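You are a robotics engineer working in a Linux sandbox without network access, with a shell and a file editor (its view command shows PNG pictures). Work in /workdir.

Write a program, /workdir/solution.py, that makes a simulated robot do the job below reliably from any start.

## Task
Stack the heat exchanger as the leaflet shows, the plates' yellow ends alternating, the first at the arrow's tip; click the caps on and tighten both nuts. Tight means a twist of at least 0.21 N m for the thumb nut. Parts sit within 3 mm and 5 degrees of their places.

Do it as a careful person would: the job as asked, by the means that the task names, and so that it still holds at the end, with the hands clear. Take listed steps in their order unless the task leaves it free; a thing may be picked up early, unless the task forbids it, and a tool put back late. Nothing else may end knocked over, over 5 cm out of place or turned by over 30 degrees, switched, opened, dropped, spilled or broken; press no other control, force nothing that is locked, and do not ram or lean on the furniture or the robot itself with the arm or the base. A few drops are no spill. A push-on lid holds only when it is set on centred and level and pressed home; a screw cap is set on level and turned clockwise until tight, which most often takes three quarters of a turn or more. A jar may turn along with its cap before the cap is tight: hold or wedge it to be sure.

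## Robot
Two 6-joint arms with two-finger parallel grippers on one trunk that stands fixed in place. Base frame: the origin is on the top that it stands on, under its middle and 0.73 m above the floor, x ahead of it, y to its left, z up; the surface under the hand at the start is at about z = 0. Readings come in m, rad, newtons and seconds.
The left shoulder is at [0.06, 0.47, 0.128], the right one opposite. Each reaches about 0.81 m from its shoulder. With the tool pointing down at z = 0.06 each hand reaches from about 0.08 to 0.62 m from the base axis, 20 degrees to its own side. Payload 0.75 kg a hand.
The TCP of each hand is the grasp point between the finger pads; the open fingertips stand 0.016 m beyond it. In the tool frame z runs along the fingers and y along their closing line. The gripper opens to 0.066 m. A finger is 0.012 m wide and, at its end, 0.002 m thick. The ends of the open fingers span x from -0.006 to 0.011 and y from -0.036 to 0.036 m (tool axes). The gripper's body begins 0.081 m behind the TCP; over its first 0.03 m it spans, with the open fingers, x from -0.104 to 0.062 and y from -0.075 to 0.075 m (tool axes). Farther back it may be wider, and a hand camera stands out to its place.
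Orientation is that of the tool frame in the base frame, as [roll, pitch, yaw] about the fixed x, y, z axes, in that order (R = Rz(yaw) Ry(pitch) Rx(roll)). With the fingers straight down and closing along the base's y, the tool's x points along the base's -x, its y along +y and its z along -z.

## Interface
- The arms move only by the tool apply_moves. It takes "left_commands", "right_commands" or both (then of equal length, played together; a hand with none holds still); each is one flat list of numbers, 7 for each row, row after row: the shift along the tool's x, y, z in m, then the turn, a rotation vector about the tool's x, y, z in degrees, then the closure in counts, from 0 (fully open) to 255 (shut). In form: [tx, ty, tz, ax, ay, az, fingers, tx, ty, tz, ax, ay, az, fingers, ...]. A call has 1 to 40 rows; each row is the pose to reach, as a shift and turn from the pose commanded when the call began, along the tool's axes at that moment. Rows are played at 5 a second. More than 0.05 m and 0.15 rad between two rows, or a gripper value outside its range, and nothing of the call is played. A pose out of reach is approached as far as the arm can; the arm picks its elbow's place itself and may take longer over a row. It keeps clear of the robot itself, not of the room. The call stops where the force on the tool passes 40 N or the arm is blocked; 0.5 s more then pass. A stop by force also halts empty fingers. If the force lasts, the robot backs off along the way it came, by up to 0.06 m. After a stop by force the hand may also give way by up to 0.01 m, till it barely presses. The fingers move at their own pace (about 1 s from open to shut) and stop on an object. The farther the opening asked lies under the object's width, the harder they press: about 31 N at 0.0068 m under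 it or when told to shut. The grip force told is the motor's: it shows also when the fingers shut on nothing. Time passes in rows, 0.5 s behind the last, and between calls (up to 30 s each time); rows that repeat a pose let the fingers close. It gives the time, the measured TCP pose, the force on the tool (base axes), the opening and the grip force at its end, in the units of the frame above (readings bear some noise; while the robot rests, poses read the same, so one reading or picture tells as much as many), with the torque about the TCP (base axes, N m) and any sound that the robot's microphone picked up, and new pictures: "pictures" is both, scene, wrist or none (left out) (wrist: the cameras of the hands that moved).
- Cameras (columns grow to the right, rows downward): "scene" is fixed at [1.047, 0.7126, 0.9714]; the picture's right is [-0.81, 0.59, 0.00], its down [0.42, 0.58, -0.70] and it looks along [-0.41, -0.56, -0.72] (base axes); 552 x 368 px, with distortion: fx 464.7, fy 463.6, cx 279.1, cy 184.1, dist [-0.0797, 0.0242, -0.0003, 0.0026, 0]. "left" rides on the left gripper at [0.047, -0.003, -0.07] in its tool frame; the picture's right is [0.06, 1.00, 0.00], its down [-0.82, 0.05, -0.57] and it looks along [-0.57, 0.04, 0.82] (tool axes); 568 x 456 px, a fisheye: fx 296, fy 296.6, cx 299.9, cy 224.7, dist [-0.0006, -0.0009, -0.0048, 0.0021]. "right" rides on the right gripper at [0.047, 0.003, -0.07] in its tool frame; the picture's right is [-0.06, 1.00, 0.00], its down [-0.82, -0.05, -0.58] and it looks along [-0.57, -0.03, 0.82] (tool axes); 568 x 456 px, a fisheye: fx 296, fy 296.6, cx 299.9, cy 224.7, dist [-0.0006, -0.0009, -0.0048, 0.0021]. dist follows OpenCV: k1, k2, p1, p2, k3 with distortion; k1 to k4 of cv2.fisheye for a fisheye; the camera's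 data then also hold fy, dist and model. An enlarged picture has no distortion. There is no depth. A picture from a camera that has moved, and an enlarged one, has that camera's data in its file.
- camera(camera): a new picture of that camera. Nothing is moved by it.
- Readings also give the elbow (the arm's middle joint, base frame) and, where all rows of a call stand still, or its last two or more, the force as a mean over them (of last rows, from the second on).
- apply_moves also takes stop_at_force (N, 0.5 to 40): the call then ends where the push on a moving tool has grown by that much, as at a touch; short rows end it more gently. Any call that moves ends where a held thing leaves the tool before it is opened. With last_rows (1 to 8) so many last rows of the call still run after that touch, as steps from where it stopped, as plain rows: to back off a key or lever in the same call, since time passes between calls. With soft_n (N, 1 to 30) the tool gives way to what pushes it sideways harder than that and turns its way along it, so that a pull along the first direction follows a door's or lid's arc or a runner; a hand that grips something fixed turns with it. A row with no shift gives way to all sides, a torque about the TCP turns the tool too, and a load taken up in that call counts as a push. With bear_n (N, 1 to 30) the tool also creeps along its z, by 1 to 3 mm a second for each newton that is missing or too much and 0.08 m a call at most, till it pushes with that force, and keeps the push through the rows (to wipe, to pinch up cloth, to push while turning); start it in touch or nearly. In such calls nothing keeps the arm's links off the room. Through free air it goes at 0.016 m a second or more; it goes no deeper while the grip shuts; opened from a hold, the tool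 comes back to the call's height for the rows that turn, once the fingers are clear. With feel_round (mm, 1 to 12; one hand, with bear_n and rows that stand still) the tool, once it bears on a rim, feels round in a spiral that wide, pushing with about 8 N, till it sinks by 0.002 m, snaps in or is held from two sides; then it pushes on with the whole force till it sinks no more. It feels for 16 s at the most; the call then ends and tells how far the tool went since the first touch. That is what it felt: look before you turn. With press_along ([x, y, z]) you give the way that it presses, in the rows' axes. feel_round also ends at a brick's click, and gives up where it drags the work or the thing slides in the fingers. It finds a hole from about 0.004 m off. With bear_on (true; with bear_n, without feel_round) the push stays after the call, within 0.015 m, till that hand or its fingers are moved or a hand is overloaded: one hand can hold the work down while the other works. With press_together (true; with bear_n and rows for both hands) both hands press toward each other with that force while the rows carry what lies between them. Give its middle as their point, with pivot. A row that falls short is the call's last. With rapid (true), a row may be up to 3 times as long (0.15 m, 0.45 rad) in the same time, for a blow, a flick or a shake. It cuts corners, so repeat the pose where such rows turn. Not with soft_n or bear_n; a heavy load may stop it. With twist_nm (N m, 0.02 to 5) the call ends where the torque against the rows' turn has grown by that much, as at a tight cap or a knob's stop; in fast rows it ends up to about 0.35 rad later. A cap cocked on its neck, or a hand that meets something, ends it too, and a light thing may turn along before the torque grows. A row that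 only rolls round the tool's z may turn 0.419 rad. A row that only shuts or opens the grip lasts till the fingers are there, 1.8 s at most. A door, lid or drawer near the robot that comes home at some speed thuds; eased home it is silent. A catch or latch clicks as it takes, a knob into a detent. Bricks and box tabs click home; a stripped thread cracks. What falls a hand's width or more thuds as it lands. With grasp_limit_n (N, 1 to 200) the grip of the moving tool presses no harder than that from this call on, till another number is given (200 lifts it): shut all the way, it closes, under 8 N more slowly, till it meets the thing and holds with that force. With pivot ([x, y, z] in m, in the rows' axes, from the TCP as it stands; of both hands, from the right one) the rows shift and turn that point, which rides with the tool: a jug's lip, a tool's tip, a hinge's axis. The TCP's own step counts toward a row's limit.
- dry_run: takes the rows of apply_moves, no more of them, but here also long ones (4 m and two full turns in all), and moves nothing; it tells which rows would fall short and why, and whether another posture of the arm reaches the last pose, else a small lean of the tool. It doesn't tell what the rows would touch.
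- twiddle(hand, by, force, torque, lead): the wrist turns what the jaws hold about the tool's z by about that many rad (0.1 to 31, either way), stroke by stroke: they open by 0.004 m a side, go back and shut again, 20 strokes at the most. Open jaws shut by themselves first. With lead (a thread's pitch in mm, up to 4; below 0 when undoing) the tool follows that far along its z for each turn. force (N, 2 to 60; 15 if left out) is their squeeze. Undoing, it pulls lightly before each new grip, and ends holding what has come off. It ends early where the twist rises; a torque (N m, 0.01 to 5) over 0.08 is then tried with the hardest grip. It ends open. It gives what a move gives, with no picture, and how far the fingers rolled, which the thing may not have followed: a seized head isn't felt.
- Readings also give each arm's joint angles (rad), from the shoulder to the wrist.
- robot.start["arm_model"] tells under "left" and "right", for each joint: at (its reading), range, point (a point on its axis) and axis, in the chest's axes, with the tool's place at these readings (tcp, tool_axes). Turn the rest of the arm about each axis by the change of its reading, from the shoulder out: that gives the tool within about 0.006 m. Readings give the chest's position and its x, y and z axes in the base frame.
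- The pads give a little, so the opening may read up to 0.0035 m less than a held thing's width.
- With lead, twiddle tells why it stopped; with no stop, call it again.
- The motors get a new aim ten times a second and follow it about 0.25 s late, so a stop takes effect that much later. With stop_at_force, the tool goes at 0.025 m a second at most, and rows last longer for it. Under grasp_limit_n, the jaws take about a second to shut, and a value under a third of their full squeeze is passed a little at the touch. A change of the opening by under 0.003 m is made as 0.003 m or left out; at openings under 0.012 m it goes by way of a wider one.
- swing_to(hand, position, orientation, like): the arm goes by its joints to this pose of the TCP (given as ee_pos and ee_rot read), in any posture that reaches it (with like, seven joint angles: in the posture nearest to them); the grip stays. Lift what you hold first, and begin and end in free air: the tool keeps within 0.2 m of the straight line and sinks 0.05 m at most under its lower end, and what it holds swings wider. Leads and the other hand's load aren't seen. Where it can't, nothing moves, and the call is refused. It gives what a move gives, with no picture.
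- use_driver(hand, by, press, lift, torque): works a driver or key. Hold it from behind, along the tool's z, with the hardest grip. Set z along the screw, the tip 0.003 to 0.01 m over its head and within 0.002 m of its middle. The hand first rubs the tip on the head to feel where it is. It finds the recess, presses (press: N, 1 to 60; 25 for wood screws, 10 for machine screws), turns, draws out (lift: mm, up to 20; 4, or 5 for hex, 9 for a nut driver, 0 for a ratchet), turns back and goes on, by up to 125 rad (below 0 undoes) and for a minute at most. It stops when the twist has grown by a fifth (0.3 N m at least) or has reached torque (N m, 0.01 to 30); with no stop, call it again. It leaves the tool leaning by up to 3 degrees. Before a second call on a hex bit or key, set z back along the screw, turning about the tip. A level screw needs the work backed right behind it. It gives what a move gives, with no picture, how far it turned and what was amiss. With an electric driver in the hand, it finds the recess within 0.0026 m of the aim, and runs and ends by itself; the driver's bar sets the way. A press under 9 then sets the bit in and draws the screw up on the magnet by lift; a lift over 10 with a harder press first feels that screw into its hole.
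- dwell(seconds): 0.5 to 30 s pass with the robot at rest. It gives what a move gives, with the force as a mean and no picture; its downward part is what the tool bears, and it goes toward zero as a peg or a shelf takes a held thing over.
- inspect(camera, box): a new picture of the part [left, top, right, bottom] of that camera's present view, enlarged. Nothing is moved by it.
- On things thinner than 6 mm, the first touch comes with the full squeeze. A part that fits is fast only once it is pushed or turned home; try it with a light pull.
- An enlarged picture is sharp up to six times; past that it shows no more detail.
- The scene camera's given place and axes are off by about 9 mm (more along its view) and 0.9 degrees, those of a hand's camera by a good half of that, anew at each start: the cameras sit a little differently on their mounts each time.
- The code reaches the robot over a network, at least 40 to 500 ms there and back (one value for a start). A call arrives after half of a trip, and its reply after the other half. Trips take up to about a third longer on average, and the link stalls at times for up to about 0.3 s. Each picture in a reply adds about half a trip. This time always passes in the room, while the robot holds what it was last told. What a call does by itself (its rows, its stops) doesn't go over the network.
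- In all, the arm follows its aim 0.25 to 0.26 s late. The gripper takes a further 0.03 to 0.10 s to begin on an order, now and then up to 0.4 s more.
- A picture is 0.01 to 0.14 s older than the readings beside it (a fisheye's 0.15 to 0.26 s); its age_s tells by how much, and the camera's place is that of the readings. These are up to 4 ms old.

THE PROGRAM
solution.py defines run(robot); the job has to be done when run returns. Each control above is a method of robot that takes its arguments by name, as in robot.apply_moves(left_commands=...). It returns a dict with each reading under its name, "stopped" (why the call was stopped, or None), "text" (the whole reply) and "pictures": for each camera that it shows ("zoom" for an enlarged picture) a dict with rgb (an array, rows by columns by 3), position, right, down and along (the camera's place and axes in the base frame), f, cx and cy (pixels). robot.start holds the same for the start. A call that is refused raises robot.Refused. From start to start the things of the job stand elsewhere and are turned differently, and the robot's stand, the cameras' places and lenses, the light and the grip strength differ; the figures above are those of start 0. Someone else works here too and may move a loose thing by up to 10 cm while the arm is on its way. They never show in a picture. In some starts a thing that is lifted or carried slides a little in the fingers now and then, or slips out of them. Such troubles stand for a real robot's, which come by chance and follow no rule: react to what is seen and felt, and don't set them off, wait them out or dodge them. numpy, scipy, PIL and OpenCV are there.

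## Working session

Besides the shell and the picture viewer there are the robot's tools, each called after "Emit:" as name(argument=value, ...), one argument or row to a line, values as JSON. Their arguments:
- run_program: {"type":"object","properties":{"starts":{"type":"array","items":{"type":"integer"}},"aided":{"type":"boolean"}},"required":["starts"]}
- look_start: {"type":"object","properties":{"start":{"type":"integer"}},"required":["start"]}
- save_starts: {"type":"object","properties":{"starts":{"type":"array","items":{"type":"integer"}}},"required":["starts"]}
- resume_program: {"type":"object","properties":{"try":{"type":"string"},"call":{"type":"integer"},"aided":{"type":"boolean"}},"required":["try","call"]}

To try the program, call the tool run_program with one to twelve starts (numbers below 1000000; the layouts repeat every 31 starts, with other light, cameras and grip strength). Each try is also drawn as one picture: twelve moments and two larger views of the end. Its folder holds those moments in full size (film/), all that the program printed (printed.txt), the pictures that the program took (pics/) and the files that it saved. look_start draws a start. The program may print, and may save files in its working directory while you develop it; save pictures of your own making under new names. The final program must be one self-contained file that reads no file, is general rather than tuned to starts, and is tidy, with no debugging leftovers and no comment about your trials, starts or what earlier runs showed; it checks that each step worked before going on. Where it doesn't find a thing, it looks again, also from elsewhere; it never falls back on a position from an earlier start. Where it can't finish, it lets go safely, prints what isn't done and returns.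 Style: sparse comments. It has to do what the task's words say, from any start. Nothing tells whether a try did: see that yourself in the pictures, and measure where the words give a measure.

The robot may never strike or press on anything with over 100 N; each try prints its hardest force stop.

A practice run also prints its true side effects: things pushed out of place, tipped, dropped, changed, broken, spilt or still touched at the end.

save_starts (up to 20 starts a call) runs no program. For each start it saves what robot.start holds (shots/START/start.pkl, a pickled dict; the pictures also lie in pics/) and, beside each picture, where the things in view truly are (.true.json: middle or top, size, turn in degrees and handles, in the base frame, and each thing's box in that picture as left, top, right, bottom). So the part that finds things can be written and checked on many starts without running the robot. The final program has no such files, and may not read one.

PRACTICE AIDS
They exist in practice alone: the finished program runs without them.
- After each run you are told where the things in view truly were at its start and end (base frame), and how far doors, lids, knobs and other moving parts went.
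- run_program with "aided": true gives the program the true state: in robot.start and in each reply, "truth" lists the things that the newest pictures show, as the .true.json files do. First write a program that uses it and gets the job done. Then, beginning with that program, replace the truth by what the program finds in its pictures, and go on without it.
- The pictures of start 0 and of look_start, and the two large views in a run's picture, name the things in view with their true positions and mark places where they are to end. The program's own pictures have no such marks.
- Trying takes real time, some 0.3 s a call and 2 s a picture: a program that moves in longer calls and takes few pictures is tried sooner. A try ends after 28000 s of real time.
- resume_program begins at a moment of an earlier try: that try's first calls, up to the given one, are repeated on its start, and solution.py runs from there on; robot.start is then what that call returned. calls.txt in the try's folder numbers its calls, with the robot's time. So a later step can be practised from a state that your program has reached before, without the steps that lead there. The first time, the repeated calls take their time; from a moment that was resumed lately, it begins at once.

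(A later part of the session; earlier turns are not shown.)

```bash
cd /workdir; cat src/p1_geometry.py src/p2_vision.py
```

```text
"""Assembles the plate heat exchanger: plates, cover, port caps, sleeves and thumb nuts.

The hand cameras find the parts and calibrate the arms. Poses are 4x4 matrices in the base
frame. A part's origin is the middle of its top; its x points to the yellow end or arrow tip.
"""
import itertools

import cv2
import numpy as np
from scipy.optimize import least_squares, linear_sum_assignment
from scipy.spatial import ConvexHull, cKDTree
from scipy.spatial.transform import Rotation

MM = 1e-3
DEG = np.pi / 180
X, Y, Z = np.eye(3)


# ---------------------------------------------------------------- geometry

def frame(rotation=np.eye(3), position=(0, 0, 0)):
    pose = np.eye(4)
    pose[:3, :3], pose[:3, 3] = rotation, position
    return pose


def shift(x=0.0, y=0.0, z=0.0):
    return frame(position=(x, y, z))


def turn(axis, angle):
    pose = np.eye(4)
    i, j = (axis + 1) % 3, (axis + 2) % 3
    pose[i, i] = pose[j, j] = np.cos(angle)
    pose[j, i] = np.sin(angle)
    pose[i, j] = -pose[j, i]
    return pose


def inverse(pose):
    return frame(pose[:3, :3].T, -pose[:3, :3].T @ pose[:3, 3])


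def carry(pose, points):
    return np.asarray(points) @ pose[:3, :3].T + pose[:3, 3]


def nudge(step):
    """Pose from a shift and a rotation vector."""
    return frame(cv2.Rodrigues(np.array(step[3:], float))[0], step[:3])


def difference(a, b):
    """Shift and rotation vector from pose a to pose b, in a's axes."""
    step = inverse(a) @ b
    return np.r_[step[:3, 3], Rotation.from_matrix(step[:3, :3]).as_rotvec()]


def wrap(angle):
    return (angle + np.pi) % (2 * np.pi) - np.pi


def yaw_of(pose):
    return np.arctan2(pose[1, 0], pose[0, 0])


def tilt_of(pose):
    return np.arccos(np.clip(pose[2, 2], -1, 1))


def level(position, yaw=0.0):
    return shift(*position) @ turn(2, yaw)


def raised(pose, height):
    return shift(z=height) @ pose


def apart(a, b):
    return np.linalg.norm(a[:2, 3] - b[:2, 3])


def hand_pose(position, heading, lean=0.0, roll=0.0):
    """Fingers down, camera behind; lean tips the wrist toward the heading."""
    return level(position, heading) @ turn(1, lean) @ turn(0, roll) @ turn(1, np.pi)


class Solid:
    """Convex body given by its corners."""

    def __init__(self, corners):
        self.corners = np.array(corners, float)
        self.planes = np.unique(ConvexHull(self.corners).equations.round(7), axis=0)

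    def cloud(self, pitch):
        """Points on its edges and diagonals, about a pitch apart."""
        points = np.vstack([self.corners] + [np.linspace(a, b, int(np.linalg.norm(b - a) / pitch) + 2)
                                             for a, b in itertools.combinations(self.corners, 2)])
        return points[np.unique((points / (0.7 * pitch)).round(), axis=0, return_index=True)[1]]

    def distance(self, points):
        return (points @ self.planes[:, :3].T + self.planes[:, 3]).max(-1)

    def hides(self, eye, points, margin):
        start = self.planes[:, :3] @ eye + self.planes[:, 3] - margin
        rate = (points - eye) @ self.planes[:, :3].T
        with np.errstate(divide="ignore", invalid="ignore"):
            cross = -start / rate
        enter = np.where(rate < 0, cross, 0).max(-1)
        leave = np.where(rate >= 0, cross, 1).min(-1)
        return np.maximum(enter, 0) < np.minimum(leave, 1)


def block(xs, ys, zs):
    return Solid(np.array(list(itertools.product(xs, ys, zs))) * MM)


def drum(radius, low, high, centre=(0, 0, 0)):
    angles = np.arange(12) * np.pi / 6
    return Solid(np.add(centre, [(radius * np.cos(a), radius * np.sin(a), z) for a in angles for z in (low, high)]))


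# The hand in tool axes. A finger's y counts from the inner face of its tip.
TIP_X, TIP_Z, TIP_HALF = 4 * MM, 16 * MM, 5 * MM
FINGER = Solid(np.array([(x, y, z) for xs, ys, z in (((-1, 9), (0, 2), 16), ((-13, 21), (2, 22), -30),
                                                     ((-25, 35), (3, 26), -52), ((-18, 26), (3, 26), -81))
                         for x in xs for y in ys]) * MM)
HAND_BODY = (block((-20, 26), (-75, 75), (-200, -81)), block((-35, 0), (-40, 40), (-130, -92)),
             block((20, 69), (-14, 14), (-92, -66)), block((-106, -60), (-35, 35), (-150, -98)))
OPEN_GAP = 66 * MM


def finger_frames(gap):
    return shift(y=-gap / 2) @ np.diag([1.0, -1, 1, 1]), shift(y=gap / 2)


def hand_clearance(tool, gap, points):
    """Least distance between the hand and a cloud of points."""
    local = carry(inverse(tool), points)
    local = local[np.abs(local).max(1) < 0.16]
    if not len(local):
        return 1.0
    folded = np.c_[local[:, 0], np.abs(local[:, 1]) - gap / 2, local[:, 2]]
    return min(solid.distance(cloud).min() for solid, cloud in
               [(FINGER, folded)] + [(body, local) for body in HAND_BODY])


def hand_cloud(gap):
    fingers = [carry(side, FINGER.cloud(15 * MM)) for side in finger_frames(gap)]
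    return np.vstack(fingers + [body.cloud(25 * MM) for body in HAND_BODY])


def headroom(body, obstacles, berth):
    """How far one cloud of points lies above those of another that are within the berth sideways."""
    near = cKDTree(body[:, :2]).sparse_distance_matrix(cKDTree(obstacles[:, :2]), berth, output_type="ndarray")
    return (body[near["i"], 2] - obstacles[near["j"], 2]).min(initial=1.0)

# ---------------------------------------------------------------- the parts' shapes

PLATES = 9
HOLES = np.array([[70 * MM, 0, 0], [-70 * MM, 0, 0]])
PORTS = np.array([[x * 37 * MM, y * 14 * MM, 0] for x in (1, -1) for y in (1, -1)])
ROD_HEIGHT, ROD_RADIUS = 89 * MM, 4 * MM
NOZZLE_HEIGHT = 14 * MM

# Colour weights that fall across an edge, from inside to outside. ANY takes every contrast.
DARK, BLUE, YELLOW = (-0.3, -0.5, -0.2), (-0.7, 0, 0.7), (0.4, 0.3, -0.7)
RED, ORANGE, ANY = (0.8, -0.5, -0.3), (0.7, 0, -0.7), (0, 0, 0)


def marks(points, along, outward, colour, half):
    """Outline samples; half > 0 makes them the middle of a line of that half width."""
    columns = [np.broadcast_to(np.array(c, float), (len(points), 3)) for c in (points, along, outward, colour)]
    return np.hstack(columns + [np.full((len(points), 1), half)])


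def stroke(a, b, colour, half=0.0, outward=None, pitch=2.5 * MM):
    a, b = np.array(a, float), np.array(b, float)
    length = np.linalg.norm(b - a)
    count = max(2, int(length / pitch))
    along = (b - a) / length
    points = a + (np.arange(count)[:, None] + 0.5) / count * (b - a)
    return marks(points, along, np.cross(along, Z) if outward is None else outward, colour, half)


def ring(centre, radius, colour, half=0.0, count=24):
    angles = np.arange(count) * 2 * np.pi / count
    outward = np.c_[np.cos(angles), np.sin(angles), np.zeros(count)]
    return marks(centre + radius * outward, np.cross(Z, outward), outward, colour, half)


def facing(outline, eye):
    return ((eye - outline[:, :3]) * outline[:, 6:9]).sum(1) > 0


def flanks(centre, radius, low, high, eye, colour, pitch=1.5 * MM):
    """The two silhouette lines of an upright cylinder."""
    toward = (eye - centre)[:2]
    if np.linalg.norm(toward) < 1.6 * radius:
        return np.empty((0, 13))
    lines = []
    for side in (-1, 1):
        angle = np.arctan2(toward[1], toward[0]) + side * np.arccos(radius / np.linalg.norm(toward))
        outward = np.array([np.cos(angle), np.sin(angle), 0])
        foot = centre + radius * outward
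        lines.append(stroke(foot + low * Z, foot + high * Z, colour, outward=outward, pitch=pitch))
    return np.vstack(lines)


def behind_posts(points, eye, centres, radius, height):
    """Which points are hidden by upright cylinders that stand on z = 0."""
    sight = eye - points
    reach = np.clip((height - points[:, 2]) / np.maximum(sight[:, 2], 1e-6), 0, 1)
    hidden = np.zeros(len(points), bool)
    for centre in centres:
        offset = (centre - points)[:, :2]
        share = np.clip((offset * sight[:, :2]).sum(1) / (sight[:, :2] ** 2).sum(1), 0, reach)
        hidden |= np.linalg.norm(offset - share[:, None] * sight[:, :2], axis=1) < radius
    return hidden


def slab_outline(length, width, height, eye, bevel=0.0):
    corners = np.array([(1, -1, 0), (1, 1, 0), (-1, 1, 0), (-1, -1, 0)]) * (length / 2, width / 2, 0)
    outline = np.vstack([stroke(corners[i - 1], corners[i], BLUE, pitch=3 * MM) for i in range(4)])
    outline[:, 2] = np.where(facing(outline, eye), bevel - height, -bevel)
    return outline


def plate_print():
    gasket, chevrons = [], []
    for s in (-1, 1):
        gasket += [stroke(np.array([s * 53.9, -22, 0]) * MM, np.array([s * 53.9, 22, 0]) * MM, DARK, 1.25 * MM),
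                   stroke(np.array([-51, s * 24.7, 0]) * MM, np.array([51, s * 24.7, 0]) * MM, DARK, 1.25 * MM)]
        chevrons += [stroke(np.array([x - 1.9, s * 3, 0]) * MM, np.array([x - 11.4, s * 18, 0]) * MM, DARK, MM)
                     for x in np.arange(6) * 7.5 - 11.7]
    return np.vstack(gasket + [ring(port, 7.75 * MM, DARK, MM) for port in PORTS]), np.vstack(chevrons)


GASKET, CHEVRONS = plate_print()


def plate_outline(eye, rough):
    return GASKET if rough else np.vstack([GASKET, CHEVRONS])


def base_outline(eye, rough):
    arrow = np.array([(40, 0, 0), (9.6, 16, 0), (9.6, 5.8, 0), (-40, 5.8, 0),
                      (-40, -5.8, 0), (9.6, -5.8, 0), (9.6, -16, 0)]) * MM
    rim = slab_outline(176 * MM, 64 * MM, 14 * MM, eye, 0.5 * MM)
    flat = np.vstack([stroke(arrow[i - 1], arrow[i], YELLOW, pitch=1.5 * MM) for i in range(7)]
                     + [rim if rough else rim[~facing(rim, eye)]])
    outline = [flat[~behind_posts(flat[:, :3], eye, HOLES, 5 * MM, ROD_HEIGHT)]]
    for hole in HOLES[:0 if rough else 2]:
        tip = ring(hole + ROD_HEIGHT * Z, 3 * MM, ANY)
        outline += [flanks(hole, ROD_RADIUS, 5 * MM, ROD_HEIGHT - 3 * MM, eye, ANY, 3 * MM), tip]
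    return np.vstack(outline)


def cover_outline(eye, rough):
    flat = np.vstack([slab_outline(160 * MM, 54 * MM, 10 * MM, eye)] + [ring(hole, 4.75 * MM, DARK) for hole in HOLES])
    flat = flat[~behind_posts(flat[:, :3], eye, PORTS, 8.5 * MM, NOZZLE_HEIGHT)]
    rims = [ring(port + NOZZLE_HEIGHT * Z, 5 * MM, DARK) for port in PORTS]
    return np.vstack([flat] + rims)


def drum_outline(radius, height, bevel, colour, eye):
    """Silhouette of an upright cylinder whose top is at z = 0."""
    top = ring(-bevel * Z, radius, colour, count=48)
    foot = ring(-height * Z, radius, colour, count=48)
    return np.vstack([top[~facing(top, eye)], foot[facing(foot, eye)],
                      flanks(np.zeros(3), radius, MM - height, -bevel - MM, eye, colour)])


def cap_outline(eye, rough):
    return drum_outline(11 * MM, 18 * MM, 1.3 * MM, RED, eye)


def sleeve_outline(eye, rough):
    return drum_outline(9 * MM, 26 * MM, 0.3 * MM, DARK, eye)


def nut_outline(eye, rough):
    bore = ring(np.zeros(3), 4.4 * MM, np.negative(ORANGE), count=36)
    return np.vstack([drum_outline(14.3 * MM, 13.5 * MM, 0.5 * MM, ORANGE, eye), bore])


def finger_outline(eye, rough):
    far, near = np.array([TIP_X - TIP_HALF, 0, TIP_Z]), np.array([TIP_X + TIP_HALF, 0, TIP_Z])
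    back = near + 2 * MM * Y
    edges = np.vstack([stroke(far, near, DARK, outward=-Y, pitch=0.4 * MM),
                       stroke(far, far + np.array([-5, 0.9, -20]) * MM, DARK, outward=-Y, pitch=MM),
                       stroke(back, back + np.array([5, 8.4, -20]) * MM, DARK, outward=X, pitch=MM)])
    pair = [edges.copy(), edges.copy()]
    for outline, side in zip(pair, finger_frames(OPEN_GAP)):
        outline[:, :3] = carry(side, outline[:, :3])
        outline[:, [4, 7]] *= side[1, 1]
    return np.vstack(pair)


def ramp(value, low, high):
    return np.clip((value - low) / (high - low), 0, 1)


def likeness(kind, rgb):
    """How well each pixel of a view from above suits the kind of part."""
    r, g, b = np.moveaxis(rgb.astype(np.float32) + 4, -1, 0)
    grey = (r + g + b) / 3
    if kind in ("plate", "sleeve"):
        width = 13 if kind == "plate" else 25
        darkness = 1 - grey / cv2.morphologyEx(grey, cv2.MORPH_CLOSE, np.ones((width, width), np.uint8))
        return ramp(darkness, 0.05, 0.5) if kind == "plate" else ramp(darkness, 0.2, 0.45) * ramp(r / b, 2.2, 1.6)
    if kind == "cap":
        return ramp(r / g, 1.3, 1.7) * ramp((g - b) / (r - b + 1e-3), 0.4, 0.25)
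    if kind == "nut":
        return ramp(r / b, 1.8, 2.8) * ramp((g - b) / (r - b + 1e-3), 0.25, 0.4)
    return ramp(b / r, 1.1, 1.5)


class Kind:
    def __init__(self, name, outline, size, rest, depth, least_score, posts=()):
        self.name, self.outline, self.least_score = name, outline, least_score
        self.length, self.width, self.height = np.array(size) * MM
        self.rest = rest * MM  # height of its top over the mat, as laid out
        self.depth = depth * MM  # how far under its top the fingertips go
        self.round = self.length == self.width
        x, y = size[0] / 2, size[1] / 2
        self.solid = drum(x * MM, -self.height, 0) if self.round else block((-x, x), (-y, y), (-size[2], 0))
        self.cloud = np.vstack([self.solid.cloud(5 * MM)] + [post.cloud(4 * MM) for post in posts])

    def stencil(self, x, y):
        """Where the part's likeness is high, and where it is low."""
        if self.round:
            radius = np.hypot(x, y) - self.width / 2
            return radius < 0, (radius > 6 * MM) & (radius < 16 * MM)
        edge = np.maximum(np.abs(x) - self.length / 2, np.abs(y) - self.width / 2)
        if self.name != "plate":
            return edge < -3 * MM, (edge > 3 * MM) & (edge < 12 * MM)
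        port = np.hypot(np.abs(x) - PORTS[0, 0], np.abs(y) - PORTS[0, 1])
        gasket = np.abs(np.maximum(np.abs(x) - 53.9 * MM, np.abs(y) - 24.7 * MM))
        return (port < 8 * MM) | (gasket < 1.2 * MM), (edge < 0) & (port > 11 * MM) & (gasket > 4 * MM) & (np.abs(x) > 28 * MM)


BASE = Kind("base", base_outline, (176, 64, 14), 14, 0, 0.6, [drum(ROD_RADIUS, 0, ROD_HEIGHT, hole) for hole in HOLES])
PLATE = Kind("plate", plate_outline, (160, 54, 4), 13, 11.5, 0.62)
COVER = Kind("cover", cover_outline, (160, 54, 10), 19, 16, 0.6, [drum(7.5 * MM, 0, NOZZLE_HEIGHT, port) for port in PORTS])
CAP = Kind("cap", cap_outline, (22, 22, 18), 18, 13, 0.7)
SLEEVE = Kind("sleeve", sleeve_outline, (18, 18, 26), 26, 15, 0.7)
NUT = Kind("nut", nut_outline, (29, 29, 14), 14, 12.5, 0.6)


# ---------------------------------------------------------------- vision

class Sighting:
    def __init__(self, pose, score, share):
        self.pose = pose
        self.score = score  # share of the visible outline that was matched
        self.share = share  # share of the outline that was visible


class Picture:
    """A hand camera's picture, plain or enlarged, with the tool and camera poses it was taken from."""

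    def __init__(self, data, tool, mount, gap):
        self.data, self.tool, self.pose, self.gap = data, tool, tool @ mount, gap
        self.rgb = np.ascontiguousarray(data["rgb"])
        self.smooth = cv2.GaussianBlur(self.rgb.astype(np.float32), (0, 0), 0.7)
        self.focal = np.array([data["f"], data.get("fy", data["f"])])
        self.centre = np.array([data["cx"], data["cy"]])
        self.fisheye = data.get("model") == "fisheye"
        self.screens = []  # solids in the way, each with its pose

    def project(self, local):
        if not self.fisheye:
            return local[..., :2] / np.maximum(local[..., 2:], 1e-4) * self.focal + self.centre
        radius = np.linalg.norm(local[..., :2], axis=-1, keepdims=True) + 1e-12
        angle = np.arctan2(radius, local[..., 2:])
        bent = angle * np.polyval([*self.data["dist"][::-1], 1], angle ** 2)
        return local[..., :2] * bent / radius * self.focal + self.centre

    def pixels(self, points):
        return self.project(carry(inverse(self.pose), points))

    def shows(self, points, border=4, fingers=True):
        pixels = self.pixels(points)
        seen = ((pixels > border) & (pixels < np.array(self.rgb.shape[1::-1]) - 1 - border)).all(-1)
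        if self.fisheye:
            seen &= np.linalg.norm((pixels - self.centre) / self.focal, axis=-1) < 1.05
        for solid, pose in self.screens + [(FINGER, self.tool @ side) for side in finger_frames(self.gap) if fingers]:
            seen &= ~solid.hides(carry(inverse(pose), self.pose[:3, 3]), carry(inverse(pose), points), 0.8 * MM)
        return seen

    def sample(self, pixels):
        pixels = pixels.astype(np.float32)
        return cv2.remap(self.smooth, pixels[..., 0], pixels[..., 1], cv2.INTER_CUBIC)

    def match(self, outline, pose, reach):
        """Looks for each mark along its normal. Gives where it is, the normal and whether it was found."""
        points = outline[:, :3]
        pixels, along, out = (self.pixels(carry(pose, points + 1e-4 * d)) for d in (0, outline[:, 3:6], outline[:, 6:9]))
        normal = (along - pixels)[:, ::-1] * (-1, 1)
        normal /= np.linalg.norm(normal, axis=1, keepdims=True) + 1e-12
        scale = ((out - pixels) * normal).sum(1) * 1e4
        normal *= np.where(scale < 0, -1, 1)[:, None]
        is_line = outline[:, 12] > 0
        half = np.where(is_line, np.maximum(np.abs(scale) * outline[:, 12], 0.9), 0)
        steps = np.linspace(-reach, reach, 2 * int(2 * reach) + 1)

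        def fall(offset):
            spots = pixels[:, None] + (steps + offset[:, None])[..., None] * normal[:, None]
            change = self.sample(spots - 0.8 * normal[:, None]) - self.sample(spots + 0.8 * normal[:, None])
            weighted = (change * outline[:, None, 9:12]).sum(-1)
            return np.where(outline[:, 9:12].any(1)[:, None], weighted, np.linalg.norm(change, axis=-1) / 2)

        response = fall(half)
        if is_line.any():
            rise = -fall(-half)
            both = np.minimum((response + rise) / 2, 3 * np.minimum(response, rise))
            response = np.where(is_line[:, None], both, response)
        best = np.clip((response * np.exp(-0.5 * (steps / reach) ** 2)).argmax(1), 1, len(steps) - 2)
        before, peak, after = (response[np.arange(len(best)), best + k] for k in (-1, 0, 1))
        fine = np.clip(0.5 * (before - after) / np.minimum(before - 2 * peak + after, -1e-6), -1, 1)
        offset = steps[best] + fine * (steps[1] - steps[0])
        return pixels + offset[:, None] * normal, normal, peak > 5

    def fit(self, shape, guess, spread, reach, fingers=True):
        """Moves the guess until the shape's outline lies on the picture's edges."""
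        pose = guess
        per_metre = self.focal[0] / np.linalg.norm(guess[:3, 3] - self.pose[:3, 3])
        close = max(0.8, 0.25 * MM * per_metre)
        for share in (1, 0.8, 0.55, 0.35, 0.2, 0, 0):
            window = max(share * reach * per_metre, 2.2 * close)
            whole = shape(carry(inverse(pose), self.pose[:3, 3]), share > 0.5 and reach > 2.5 * MM)
            outline = whole[self.shows(carry(pose, whole[:, :3]), fingers=fingers)]
            if len(outline) < 16:
                return Sighting(guess, 0.0, 0.0)
            targets, normals, found = self.match(outline, pose, window)

            def misfit(candidate):
                return ((self.pixels(carry(candidate, outline[:, :3])) - targets) * normals).sum(1)

            slope = np.array([misfit(pose @ nudge(1e-5 * e)) - misfit(pose) for e in np.eye(6)]).T * 1e5
            error, drift, step = misfit(pose), difference(guess, pose), np.zeros(6)
            for _ in range(5):
                weight = found / (1 + ((error + slope @ step) / (0.25 * window)) ** 2) / (1.5 * close) ** 2
                step = -np.linalg.solve((slope.T * weight) @ slope + np.diag(spread ** -2.0),
                                        (slope.T * weight) @ error + drift / spread ** 2)
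            pose = pose @ nudge(step)
        return Sighting(pose, np.mean(found & (np.abs(misfit(pose)) < close)), len(outline) / len(whole))

    def candidates(self, kind, height, pixel=2 * MM, extent=0.26):
        """Rough poses of things that look like the kind, from a view from above at that height."""
        axis = np.arange(-extent, extent, pixel)
        middle = self.pose[:3, 3] + self.pose[:3, 2] * 0.1
        grid = np.stack(np.broadcast_arrays(middle[0] + axis, middle[1] + axis[:, None], height), -1)
        seen = self.shows(grid)
        if seen.sum() < 100:
            return []
        view = np.clip(self.sample(self.pixels(grid)), 0, 255)
        view[~seen] = np.median(view[seen], axis=0)
        fitness = cv2.GaussianBlur(likeness(kind.name, view) * seen, (0, 0), 0.8).astype(np.float32)
        count = int((kind.length / 2 + 18 * MM) / pixel)
        x, y = np.meshgrid(*[np.arange(-count, count + 1) * pixel] * 2)
        yaws = np.arange(0, 180, 180 if kind.round else 4) * DEG
        scores = []
        for yaw in yaws:
            high, low = kind.stencil(x * np.cos(yaw) + y * np.sin(yaw), y * np.cos(yaw) - x * np.sin(yaw))
            kernel = (high / high.sum() - low / low.sum()).astype(np.float32)
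            scores.append(cv2.filter2D(fitness, -1, kernel, borderType=cv2.BORDER_CONSTANT))
        best, which = np.max(scores, axis=0), np.argmax(scores, axis=0)
        poses = []
        while len(poses) < 7 and best.max() > (0.25 if kind is PLATE else 0.35):
            row, column = np.unravel_index(best.argmax(), best.shape)
            poses.append(level(grid[row, column], yaws[which[row, column]]))
            cv2.circle(best, (int(column), int(row)), int(0.8 * kind.width / pixel), 0, -1)
        return poses

    def locate(self, kind, guess, rough=False):
        """The part near the guess, or None."""
        if kind.round:
            spread = np.r_[6 * MM, 6 * MM, (4 if rough else 0.7) * MM, np.full(3, 0.5 * DEG)]
            starts = [guess]
        else:
            spread = np.r_[np.full(3, 15 * MM), np.full(3, 5 * DEG)]
            starts = [guess] if kind is COVER else [guess, guess @ turn(2, np.pi)]
        best = None
        for start in starts:
            sighting = self.fit(kind.outline, start, spread, 6 * MM)
            if sighting.score > 0.25:
                sighting = self.fit(kind.outline, sighting.pose, spread, 2 * MM)
            if best is None or sighting.score > best.score:
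                best = sighting
        if best.score < kind.least_score or best.share < 0.45 or kind is PLATE and self.yellow_lead(best.pose) < -0.1:
            return None
        return best

    def yellow_lead(self, pose):
        """How much more yellow a plate's x end is than its other end; 0 if one is hidden."""
        spots = carry(pose, [[(end * x * MM, y * MM, 0) for x in (62, 68, 74) for y in (-20, -14, 14, 20)] for end in (1, -1)])
        seen = self.shows(spots)
        if not seen.any(1).all():
            return 0.0
        colours = self.sample(self.pixels(spots))
        yellowness = 1 - colours[..., 2] / (colours[..., :2].mean(-1) + 1)
        return np.median(yellowness[0, seen[0]]) - np.median(yellowness[1, seen[1]])

    def detect(self, kind, mat, rough=False):
        height = mat + kind.rest - (kind.height / 2 if kind.round else 0)
        found = []
        for guess in self.candidates(kind, height):
            guess[2, 3] = mat + kind.rest
            sighting = self.locate(kind, guess, rough)
            if sighting and all(apart(sighting.pose, other.pose) > 0.6 * kind.width for other in found):
                found.append(sighting)
        return found
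```

```bash
cd /workdir; cat src/p3_arm.py src/p4_calib.py
```

```text
# ---------------------------------------------------------------- the arms

UPPER_ARM, FOREARM, HAND_LENGTH = np.array([0.06, 0, 0.3]), 0.3, 0.1997
FULL_REACH = np.linalg.norm(UPPER_ARM) + FOREARM
EASY_REACH, FAR_REACH = FULL_REACH - 12 * MM, FULL_REACH - 5 * MM
LOWEST_ANGLES = np.array([-3.0, -1.7, 0.3, -3.0, 0.25, -3.0])
HIGHEST_ANGLES = np.array([3.0, 1.2, 3.0, 3.0, 2.15, 3.0])
# Each joint's friction: where it rests relative to its command after rising or falling.
JOINT_LAG = np.array([[-1.5, 4, 0, -4.5, -4.5, -4.5], [3.5, 45, 14, 1.5, 4.5, 4]]) * 1e-3
# Unknowns of an arm: joint offsets, give under gravity, camera shift and turn, and their likely sizes.
CALIBRATION_SPREAD = np.r_[np.full(6, 0.03), np.full(4, 0.02), np.full(3, 6 * MM), np.full(3, 0.012)]


class Trouble(Exception):
    """A step failed; it may be tried again."""


class Arm:
    """Moves one hand to true poses, allowing for joint offsets and friction."""

    def __init__(self, robot, side):
        self.robot, self.side = robot, side
        self.sign = 1 if side == "left" else -1
        self.shoulder = np.add(robot.start["chest position"], robot.start["arm_model"][side]["point"][1])
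        self.calibration = np.zeros(len(CALIBRATION_SPREAD))
        self.lag = JOINT_LAG.copy()
        self.closure = 0
        self.aim_off = np.eye(4)  # from the surveyed base to where this arm sees it
        self.take(robot.start)
        self.given_mount = inverse(self.forward(self.angles)) @ camera_frame(robot.start["pictures"][side])
        self.lose_command()

    def forward(self, q):
        upper = (turn(2, q[0]) @ turn(1, q[1]))[:3, :3]
        fore = upper @ turn(1, q[2])[:3, :3]
        hand = fore @ (turn(2, q[3]) @ turn(1, q[4]) @ turn(2, q[5]))[:3, :3]
        return frame(hand, self.shoulder + upper @ UPPER_ARM + FOREARM * fore[:, 2] + HAND_LENGTH * hand[:, 2])

    def wrist(self, tool):
        return tool[:3, 3] - HAND_LENGTH * tool[:3, 2] - self.shoulder

    def stretch(self, tool):
        return np.linalg.norm(self.wrist(tool))

    def solve(self, tool):
        wrist, upper = self.wrist(tool), np.linalg.norm(UPPER_ARM)
        bend = np.arccos(np.clip((wrist @ wrist - upper ** 2 - FOREARM ** 2) / (2 * upper * FOREARM), -1, 1))
        rise = np.arctan2(np.hypot(*wrist[:2]), wrist[2]) - np.arctan2(FOREARM * np.sin(bend), upper + FOREARM * np.cos(bend))
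        crank, swing = np.arctan2(UPPER_ARM[0], UPPER_ARM[2]), np.arctan2(wrist[1], wrist[0])
        hand = (turn(2, swing) @ turn(1, rise + bend))[:3, :3].T @ tool[:3, :3]
        return np.array([swing, rise - crank, bend + crank, np.arctan2(hand[1, 2], hand[0, 2]),
                         np.arccos(np.clip(hand[2, 2], -1, 1)), np.arctan2(hand[2, 1], -hand[2, 0])])

    def reaches(self, tool, most=EASY_REACH):
        if self.stretch(tool) > most:
            return False
        q = self.solve(tool)
        return bool(((q > LOWEST_ANGLES) & (q < HIGHEST_ANGLES)).all())

    def joint_errors(self, q, calibration):
        fore = q[1] + q[2]
        levers = [0.5 * (np.sin(q[1] + 0.2) + np.sin(fore)) - 0.85, np.sin(fore) - 1,
                  np.sin(q[3]) * np.sin(q[4]) * np.sin(fore), np.sin(fore + q[4])]
        return calibration[:6] + np.r_[0, calibration[6:10] * levers, 0]

    def true_tool(self, q, calibration=None):
        return self.forward(q + self.joint_errors(q, self.calibration if calibration is None else calibration))

    def mount(self, calibration=None):
        return self.given_mount @ nudge((self.calibration if calibration is None else calibration)[10:])

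    def angles_for(self, tool):
        q = self.solve(tool)
        return q - self.joint_errors(q, self.calibration)

    @property
    def tool(self):
        return self.true_tool(self.angles)

    def take(self, reply):
        self.reply = reply
        rotation = Rotation.from_euler("xyz", reply[self.side + "_ee_rot"]).as_matrix()
        self.angles = self.solve(frame(rotation, reply[self.side + "_ee_pos"]))
        self.gap = reply[self.side + "_finger_gap"]
        self.force = np.array(reply.get(self.side + "_mean force", reply[self.side + "_contact_force"]))

    def lose_command(self):
        """The commanded pose is not reported; after a stop it can only be estimated."""
        self.command, self.in_step = self.forward(self.angles - self.lag.mean(0)), False

    def regain_command(self):
        """Commands the present pose absolutely. Needs free air."""
        goal = self.forward(self.angles - self.lag.mean(0))
        try:
            self.take(self.robot.swing_to(hand=self.side, position=goal[:3, 3].tolist(),
                                          orientation=Rotation.from_matrix(goal[:3, :3]).as_euler("xyz").tolist(),
                                          like=list(self.reply[self.side + "_joint angles"])))
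            self.command, self.in_step = goal, not self.reply["stopped"]
        except self.robot.Refused:
            pass

    def play(self, commands, **options):
        """Sends commanded poses as rows."""
        rows, last = [], self.command
        for pose in commands:
            step = difference(last, pose)
            count = int(max(np.linalg.norm(step[:3]) / 0.048, np.linalg.norm(step[3:]) / 0.145)) + 1
            rows += [last @ nudge(step * k / count) for k in range(1, count + 1)]
            last = pose
        while rows:
            steps = [difference(self.command, pose) for pose in rows[:40]]
            steps = list(itertools.takewhile(lambda s: np.linalg.norm(s[3:]) < 2.9, steps))
            flat = [float(v) for s in steps for v in (*s[:3], *s[3:] / DEG, self.closure)]
            self.take(self.robot.apply_moves(**{self.side + "_commands": flat}, **options))
            debug_reply(self)  # DBG
            if self.reply["stopped"]:
                self.lose_command()
                raise Trouble(f"the {self.side} arm was stopped: {self.reply['stopped']}")
            self.command, rows = rows[len(steps) - 1], rows[len(steps):]

    def follow(self, path, learn=True):
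        """Goes through true tool poses, leading each joint by its friction."""
        band, commands, anchor = 1.5e-3, [], self.angles
        for tool in path:
            q = self.angles_for(tool)
            anchor = np.clip(anchor, q - band, q + band)
            way = (q - anchor) / band
            commands.append(self.forward(q - self.lag.mean(0) + way * (self.lag[1] - self.lag[0]) / 2))
        moved = np.abs(q - self.angles) > 4e-3
        self.play(commands + commands[-1:] * 2)
        if learn and self.in_step:
            miss = np.clip(self.angles - q, -8e-3, 8e-3) * moved
            self.lag += miss * np.array([0.15 + 0.15 * (way > 0.9), 0.15 + 0.15 * (way < -0.9)])

    def move(self, goal, speed=0.1, learn=True):
        self.follow(straight(self.tool, goal, speed), learn)

    def settle(self, goal, tolerance, points=np.zeros((1, 3)), rise=3 * MM, tries=8):
        """Repeats small moves until the given points of the tool are in place."""
        for attempt in range(tries):
            miss = carry(self.tool, points) - carry(goal, points)
            print(f"   settle {attempt} {np.round(miss * 1e3, 1).tolist()}")  # DBG2
            slack = 1 + 0.1 * attempt
            if np.linalg.norm(miss[:, :2], axis=1).max() < tolerance * slack and np.abs(miss[:, 2]).max() < rise * slack:
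                return
            self.move(goal)

    def within_reach(self, tool):
        """The pose, set more upright and drawn toward the shoulder as far as the joints demand."""
        for _ in range(3):
            q = self.solve(tool)
            q[4] = min(q[4], HIGHEST_ANGLES[4] - 0.05)
            tool = frame(self.forward(q)[:3, :3], tool[:3, 3])
        wrist = self.wrist(tool)
        excess = np.hypot(*wrist[:2]) - np.sqrt(max(EASY_REACH ** 2 - wrist[2] ** 2, 0.01))
        return shift(*(-max(excess, 0) * wrist[:2] / np.hypot(*wrist[:2]))) @ tool

    def route(self, goal):
        """Poses that swing round the shoulder to the goal without tipping a load."""
        def polar(tool):
            offset = tool[:3, 3] - self.shoulder
            swing, heading = np.arctan2(offset[1], offset[0]), np.arctan2(-tool[0, 1], tool[1, 1])
            lean = Rotation.from_matrix(tool[:3, :3].T @ hand_pose((0, 0, 0), heading)[:3, :3]).as_rotvec()
            roll = self.solve(tool)[5]
            return np.r_[swing, np.hypot(*offset[:2]), tool[2, 3], wrap(heading - swing + roll) - roll, lean]

        def pose(v):
            position = (*(self.shoulder[:2] + v[1] * np.array([np.cos(v[0]), np.sin(v[0])])), v[2])
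            return hand_pose(position, v[0] + v[3]) @ nudge(np.r_[0, 0, 0, -v[4:]])

        start = polar(self.tool)
        step = polar(goal) - start
        seconds = max(np.linalg.norm(step[:3] * (0.55, 1, 1)) / 0.12, np.linalg.norm(np.r_[step[0] + step[3], step[4:]]) / 0.45)
        return [pose(start + step * s) for s in np.r_[0, eased(seconds)]]

    def travel(self, goal, obstacles, load=np.empty((0, 3)), margin=15 * MM):
        """Goes to the goal, passing as low over the obstacles as the margin allows."""
        body, route = np.vstack([hand_cloud(self.gap), load]), self.route(goal)
        rows = np.arange(len(route))
        for _ in range(2):
            heights = np.array([tool[2, 3] + max(0, margin - headroom(carry(tool, body), obstacles, 30 * MM)) for tool in route])
            heights = (heights - 12 * MM * np.maximum(np.abs(rows[:, None] - rows) - 1, 0)).max(1)
            route = [self.within_reach(raised(tool, height - tool[2, 3])) for tool, height in zip(route, heights)]
        self.follow(straight(self.tool, route[0]) + route[1:] + straight(route[-1], goal))
        if np.linalg.norm(self.tool[:3, 3] - goal[:3, 3]) > 20 * MM:
            self.lose_command()
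            raise Trouble(f"the {self.side} hand didn't get to where it was sent")

    def set_gap(self, gap, **options):
        """Works the fingers while the arm holds still."""
        self.closure = int(np.clip(255 * (1 - gap / OPEN_GAP), 0, 255))
        self.play([self.command] * 3, **options)

    def look(self, around=None, radius=0.0):
        """A new picture; with a point, enlarged about it."""
        if around is None:
            data = self.robot.camera(camera=self.side)["pictures"][self.side]
            self.lens = data
        else:
            plain = Picture(self.lens, self.tool, self.mount(), self.gap)
            half = np.clip(radius * plain.focal[0] / np.linalg.norm(around - plain.pose[:3, 3]), 48, 150)
            middle = np.clip(plain.pixels(around), half, np.array(plain.rgb.shape[1::-1]) - half)
            box = [int(v) for v in (*(middle - half), *(middle + half))]
            data = self.robot.inspect(camera=self.side, box=box)["pictures"]["zoom"]
        picture = Picture(data, self.tool, self.mount(), self.gap)
        picture.arm, picture.angles = self, self.angles
        debug_picture(picture)  # DBG
        return picture


def camera_frame(data):
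    u, _, v = np.linalg.svd(np.array([data["right"], data["down"], data["along"]]).T)
    return frame(u @ v, data["position"])


def straight(start, goal, speed=0.1):
    step = difference(start, goal)
    seconds = max(np.linalg.norm(step[:3]) / speed, np.linalg.norm(step[3:]) / 0.4)
    return [start @ nudge(step * s) for s in eased(seconds)]


def eased(seconds):
    """Shares of the way at five rows a second, with a gentle start and end."""
    count = max(1, int(np.ceil(5 * seconds)))
    if count > 2:
        count += 2
    pace = np.minimum(np.minimum(np.arange(count) + 1, np.arange(count, 0, -1)), 3.0)
    return np.cumsum(pace) / pace.sum()


# ---------------------------------------------------------------- calibration

def landmark_points(kind):
    corners = np.array([(x * kind.length / 3, y * kind.width / 2, 0) for x in (-1, 1) for y in (-1, 1)])
    return np.vstack([corners, HOLES + ROD_HEIGHT * Z]) if kind is BASE else corners


def fingertip_pixels(pictures):
    """Corners of the open fingertips: they are what stays dark in all of the hand's pictures."""
    first = pictures[0]
    brightest = np.percentile([p.rgb for p in pictures], 75, axis=0).astype(np.uint8)
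    picture = Picture({**first.data, "rgb": brightest}, np.eye(4), first.arm.given_mount, OPEN_GAP)
    spread = np.r_[np.full(3, 6 * MM), np.full(3, 0.7 * DEG)]
    starts = [shift(x, y) for x, y in itertools.product((0, -6 * MM, 6 * MM), repeat=2)]
    best = max((picture.fit(finger_outline, start, spread, 5 * MM, fingers=False) for start in starts),
               key=lambda sighting: sighting.score)
    print(f"   fingers {np.round(difference(np.eye(4), best.pose) * 1e3, 1)} {best.score:.2f}")  # DBG
    if best.score < 0.6:
        raise Trouble("the fingertips can't be made out")
    return picture.pixels(carry(best.pose, FINGERTIPS))


FINGERTIPS = np.array([(TIP_X + x * TIP_HALF, y * OPEN_GAP / 2, TIP_Z) for x in (-1, 1) for y in (-1, 1)])


def calibrate(arms, views):
    """Fits the arms' unknowns so that each level part is seen at one place in all the views.

    A view is (picture, kind, the part's pose in the camera's frame).
    """
    landmarks, sightings = [], []
    for picture, kind, local in views:
        pose = picture.arm.true_tool(picture.angles) @ picture.arm.mount() @ local
        known = [i for i, (other, place) in enumerate(landmarks) if other is kind and apart(place, pose) < 35 * MM]
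        if not known:
            landmarks.append((kind, level(pose[:3, 3], yaw_of(pose))))
        index = known[0] if known else len(landmarks) - 1
        if kind is COVER and np.cos(yaw_of(pose) - yaw_of(landmarks[index][1])) < 0:
            local = local @ turn(2, np.pi)
        points = landmark_points(kind)
        sightings.append((picture, index, points, picture.project(carry(local, points))))
    pictures = list(dict.fromkeys(picture for picture, _, _ in views))
    own = {arm: [p for p in pictures if p.arm is arm] for arm in arms}
    tips = {arm: fingertip_pixels(own[arm]) for arm in arms}
    size = len(CALIBRATION_SPREAD)

    def misfit(x):
        values = dict(zip(arms, x[:len(arms) * size].reshape(-1, size)))
        mat, moves = x[len(arms) * size], x[len(arms) * size + 1:].reshape(-1, 4)
        places = [level((*(place[:2, 3] + move[:2]), mat + kind.rest + move[2]), yaw_of(place) + move[3])
                  for (kind, place), move in zip(landmarks, moves)]
        mounts = {arm: arm.mount(values[arm]) for arm in arms}
        eyes = {p: inverse(p.arm.true_tool(p.angles, values[p.arm]) @ mounts[p.arm]) for p in pictures}
        errors = [(p.project(carry(eyes[p] @ places[i], points)) - pixels).ravel() for p, i, points, pixels in sightings]
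        errors += [2 * (own[arm][0].project(carry(inverse(mounts[arm]), FINGERTIPS)) - tips[arm]).ravel() for arm in arms]
        errors += [0.5 * values[arm] / CALIBRATION_SPREAD for arm in arms]
        return np.concatenate(errors + [moves[:, 2] / (0.5 * MM)])

    guess = np.r_[np.concatenate([arm.calibration for arm in arms]), 0.01, np.zeros(4 * len(landmarks))]
    for loss in ("soft_l1", "cauchy"):
        result = least_squares(misfit, guess, x_scale=0.01, loss=loss, max_nfev=25)
        guess = result.x
    for arm, values in zip(arms, guess[:len(arms) * size].reshape(-1, size)):
        arm.calibration = values
        print(f"   calibration {arm.side} {np.round(values * 1e3, 1)}")  # DBG
    print(f"   {len(views)} views, {len(landmarks)} landmarks, misfit {np.median(np.abs(result.fun)):.2f} {np.percentile(np.abs(result.fun), 95):.2f} mat {guess[len(arms) * size]:.4f}")  # DBG
    if np.median(np.abs(result.fun)) > 1:
        raise Trouble("the arms can't be calibrated")
    return guess[len(arms) * size]
```

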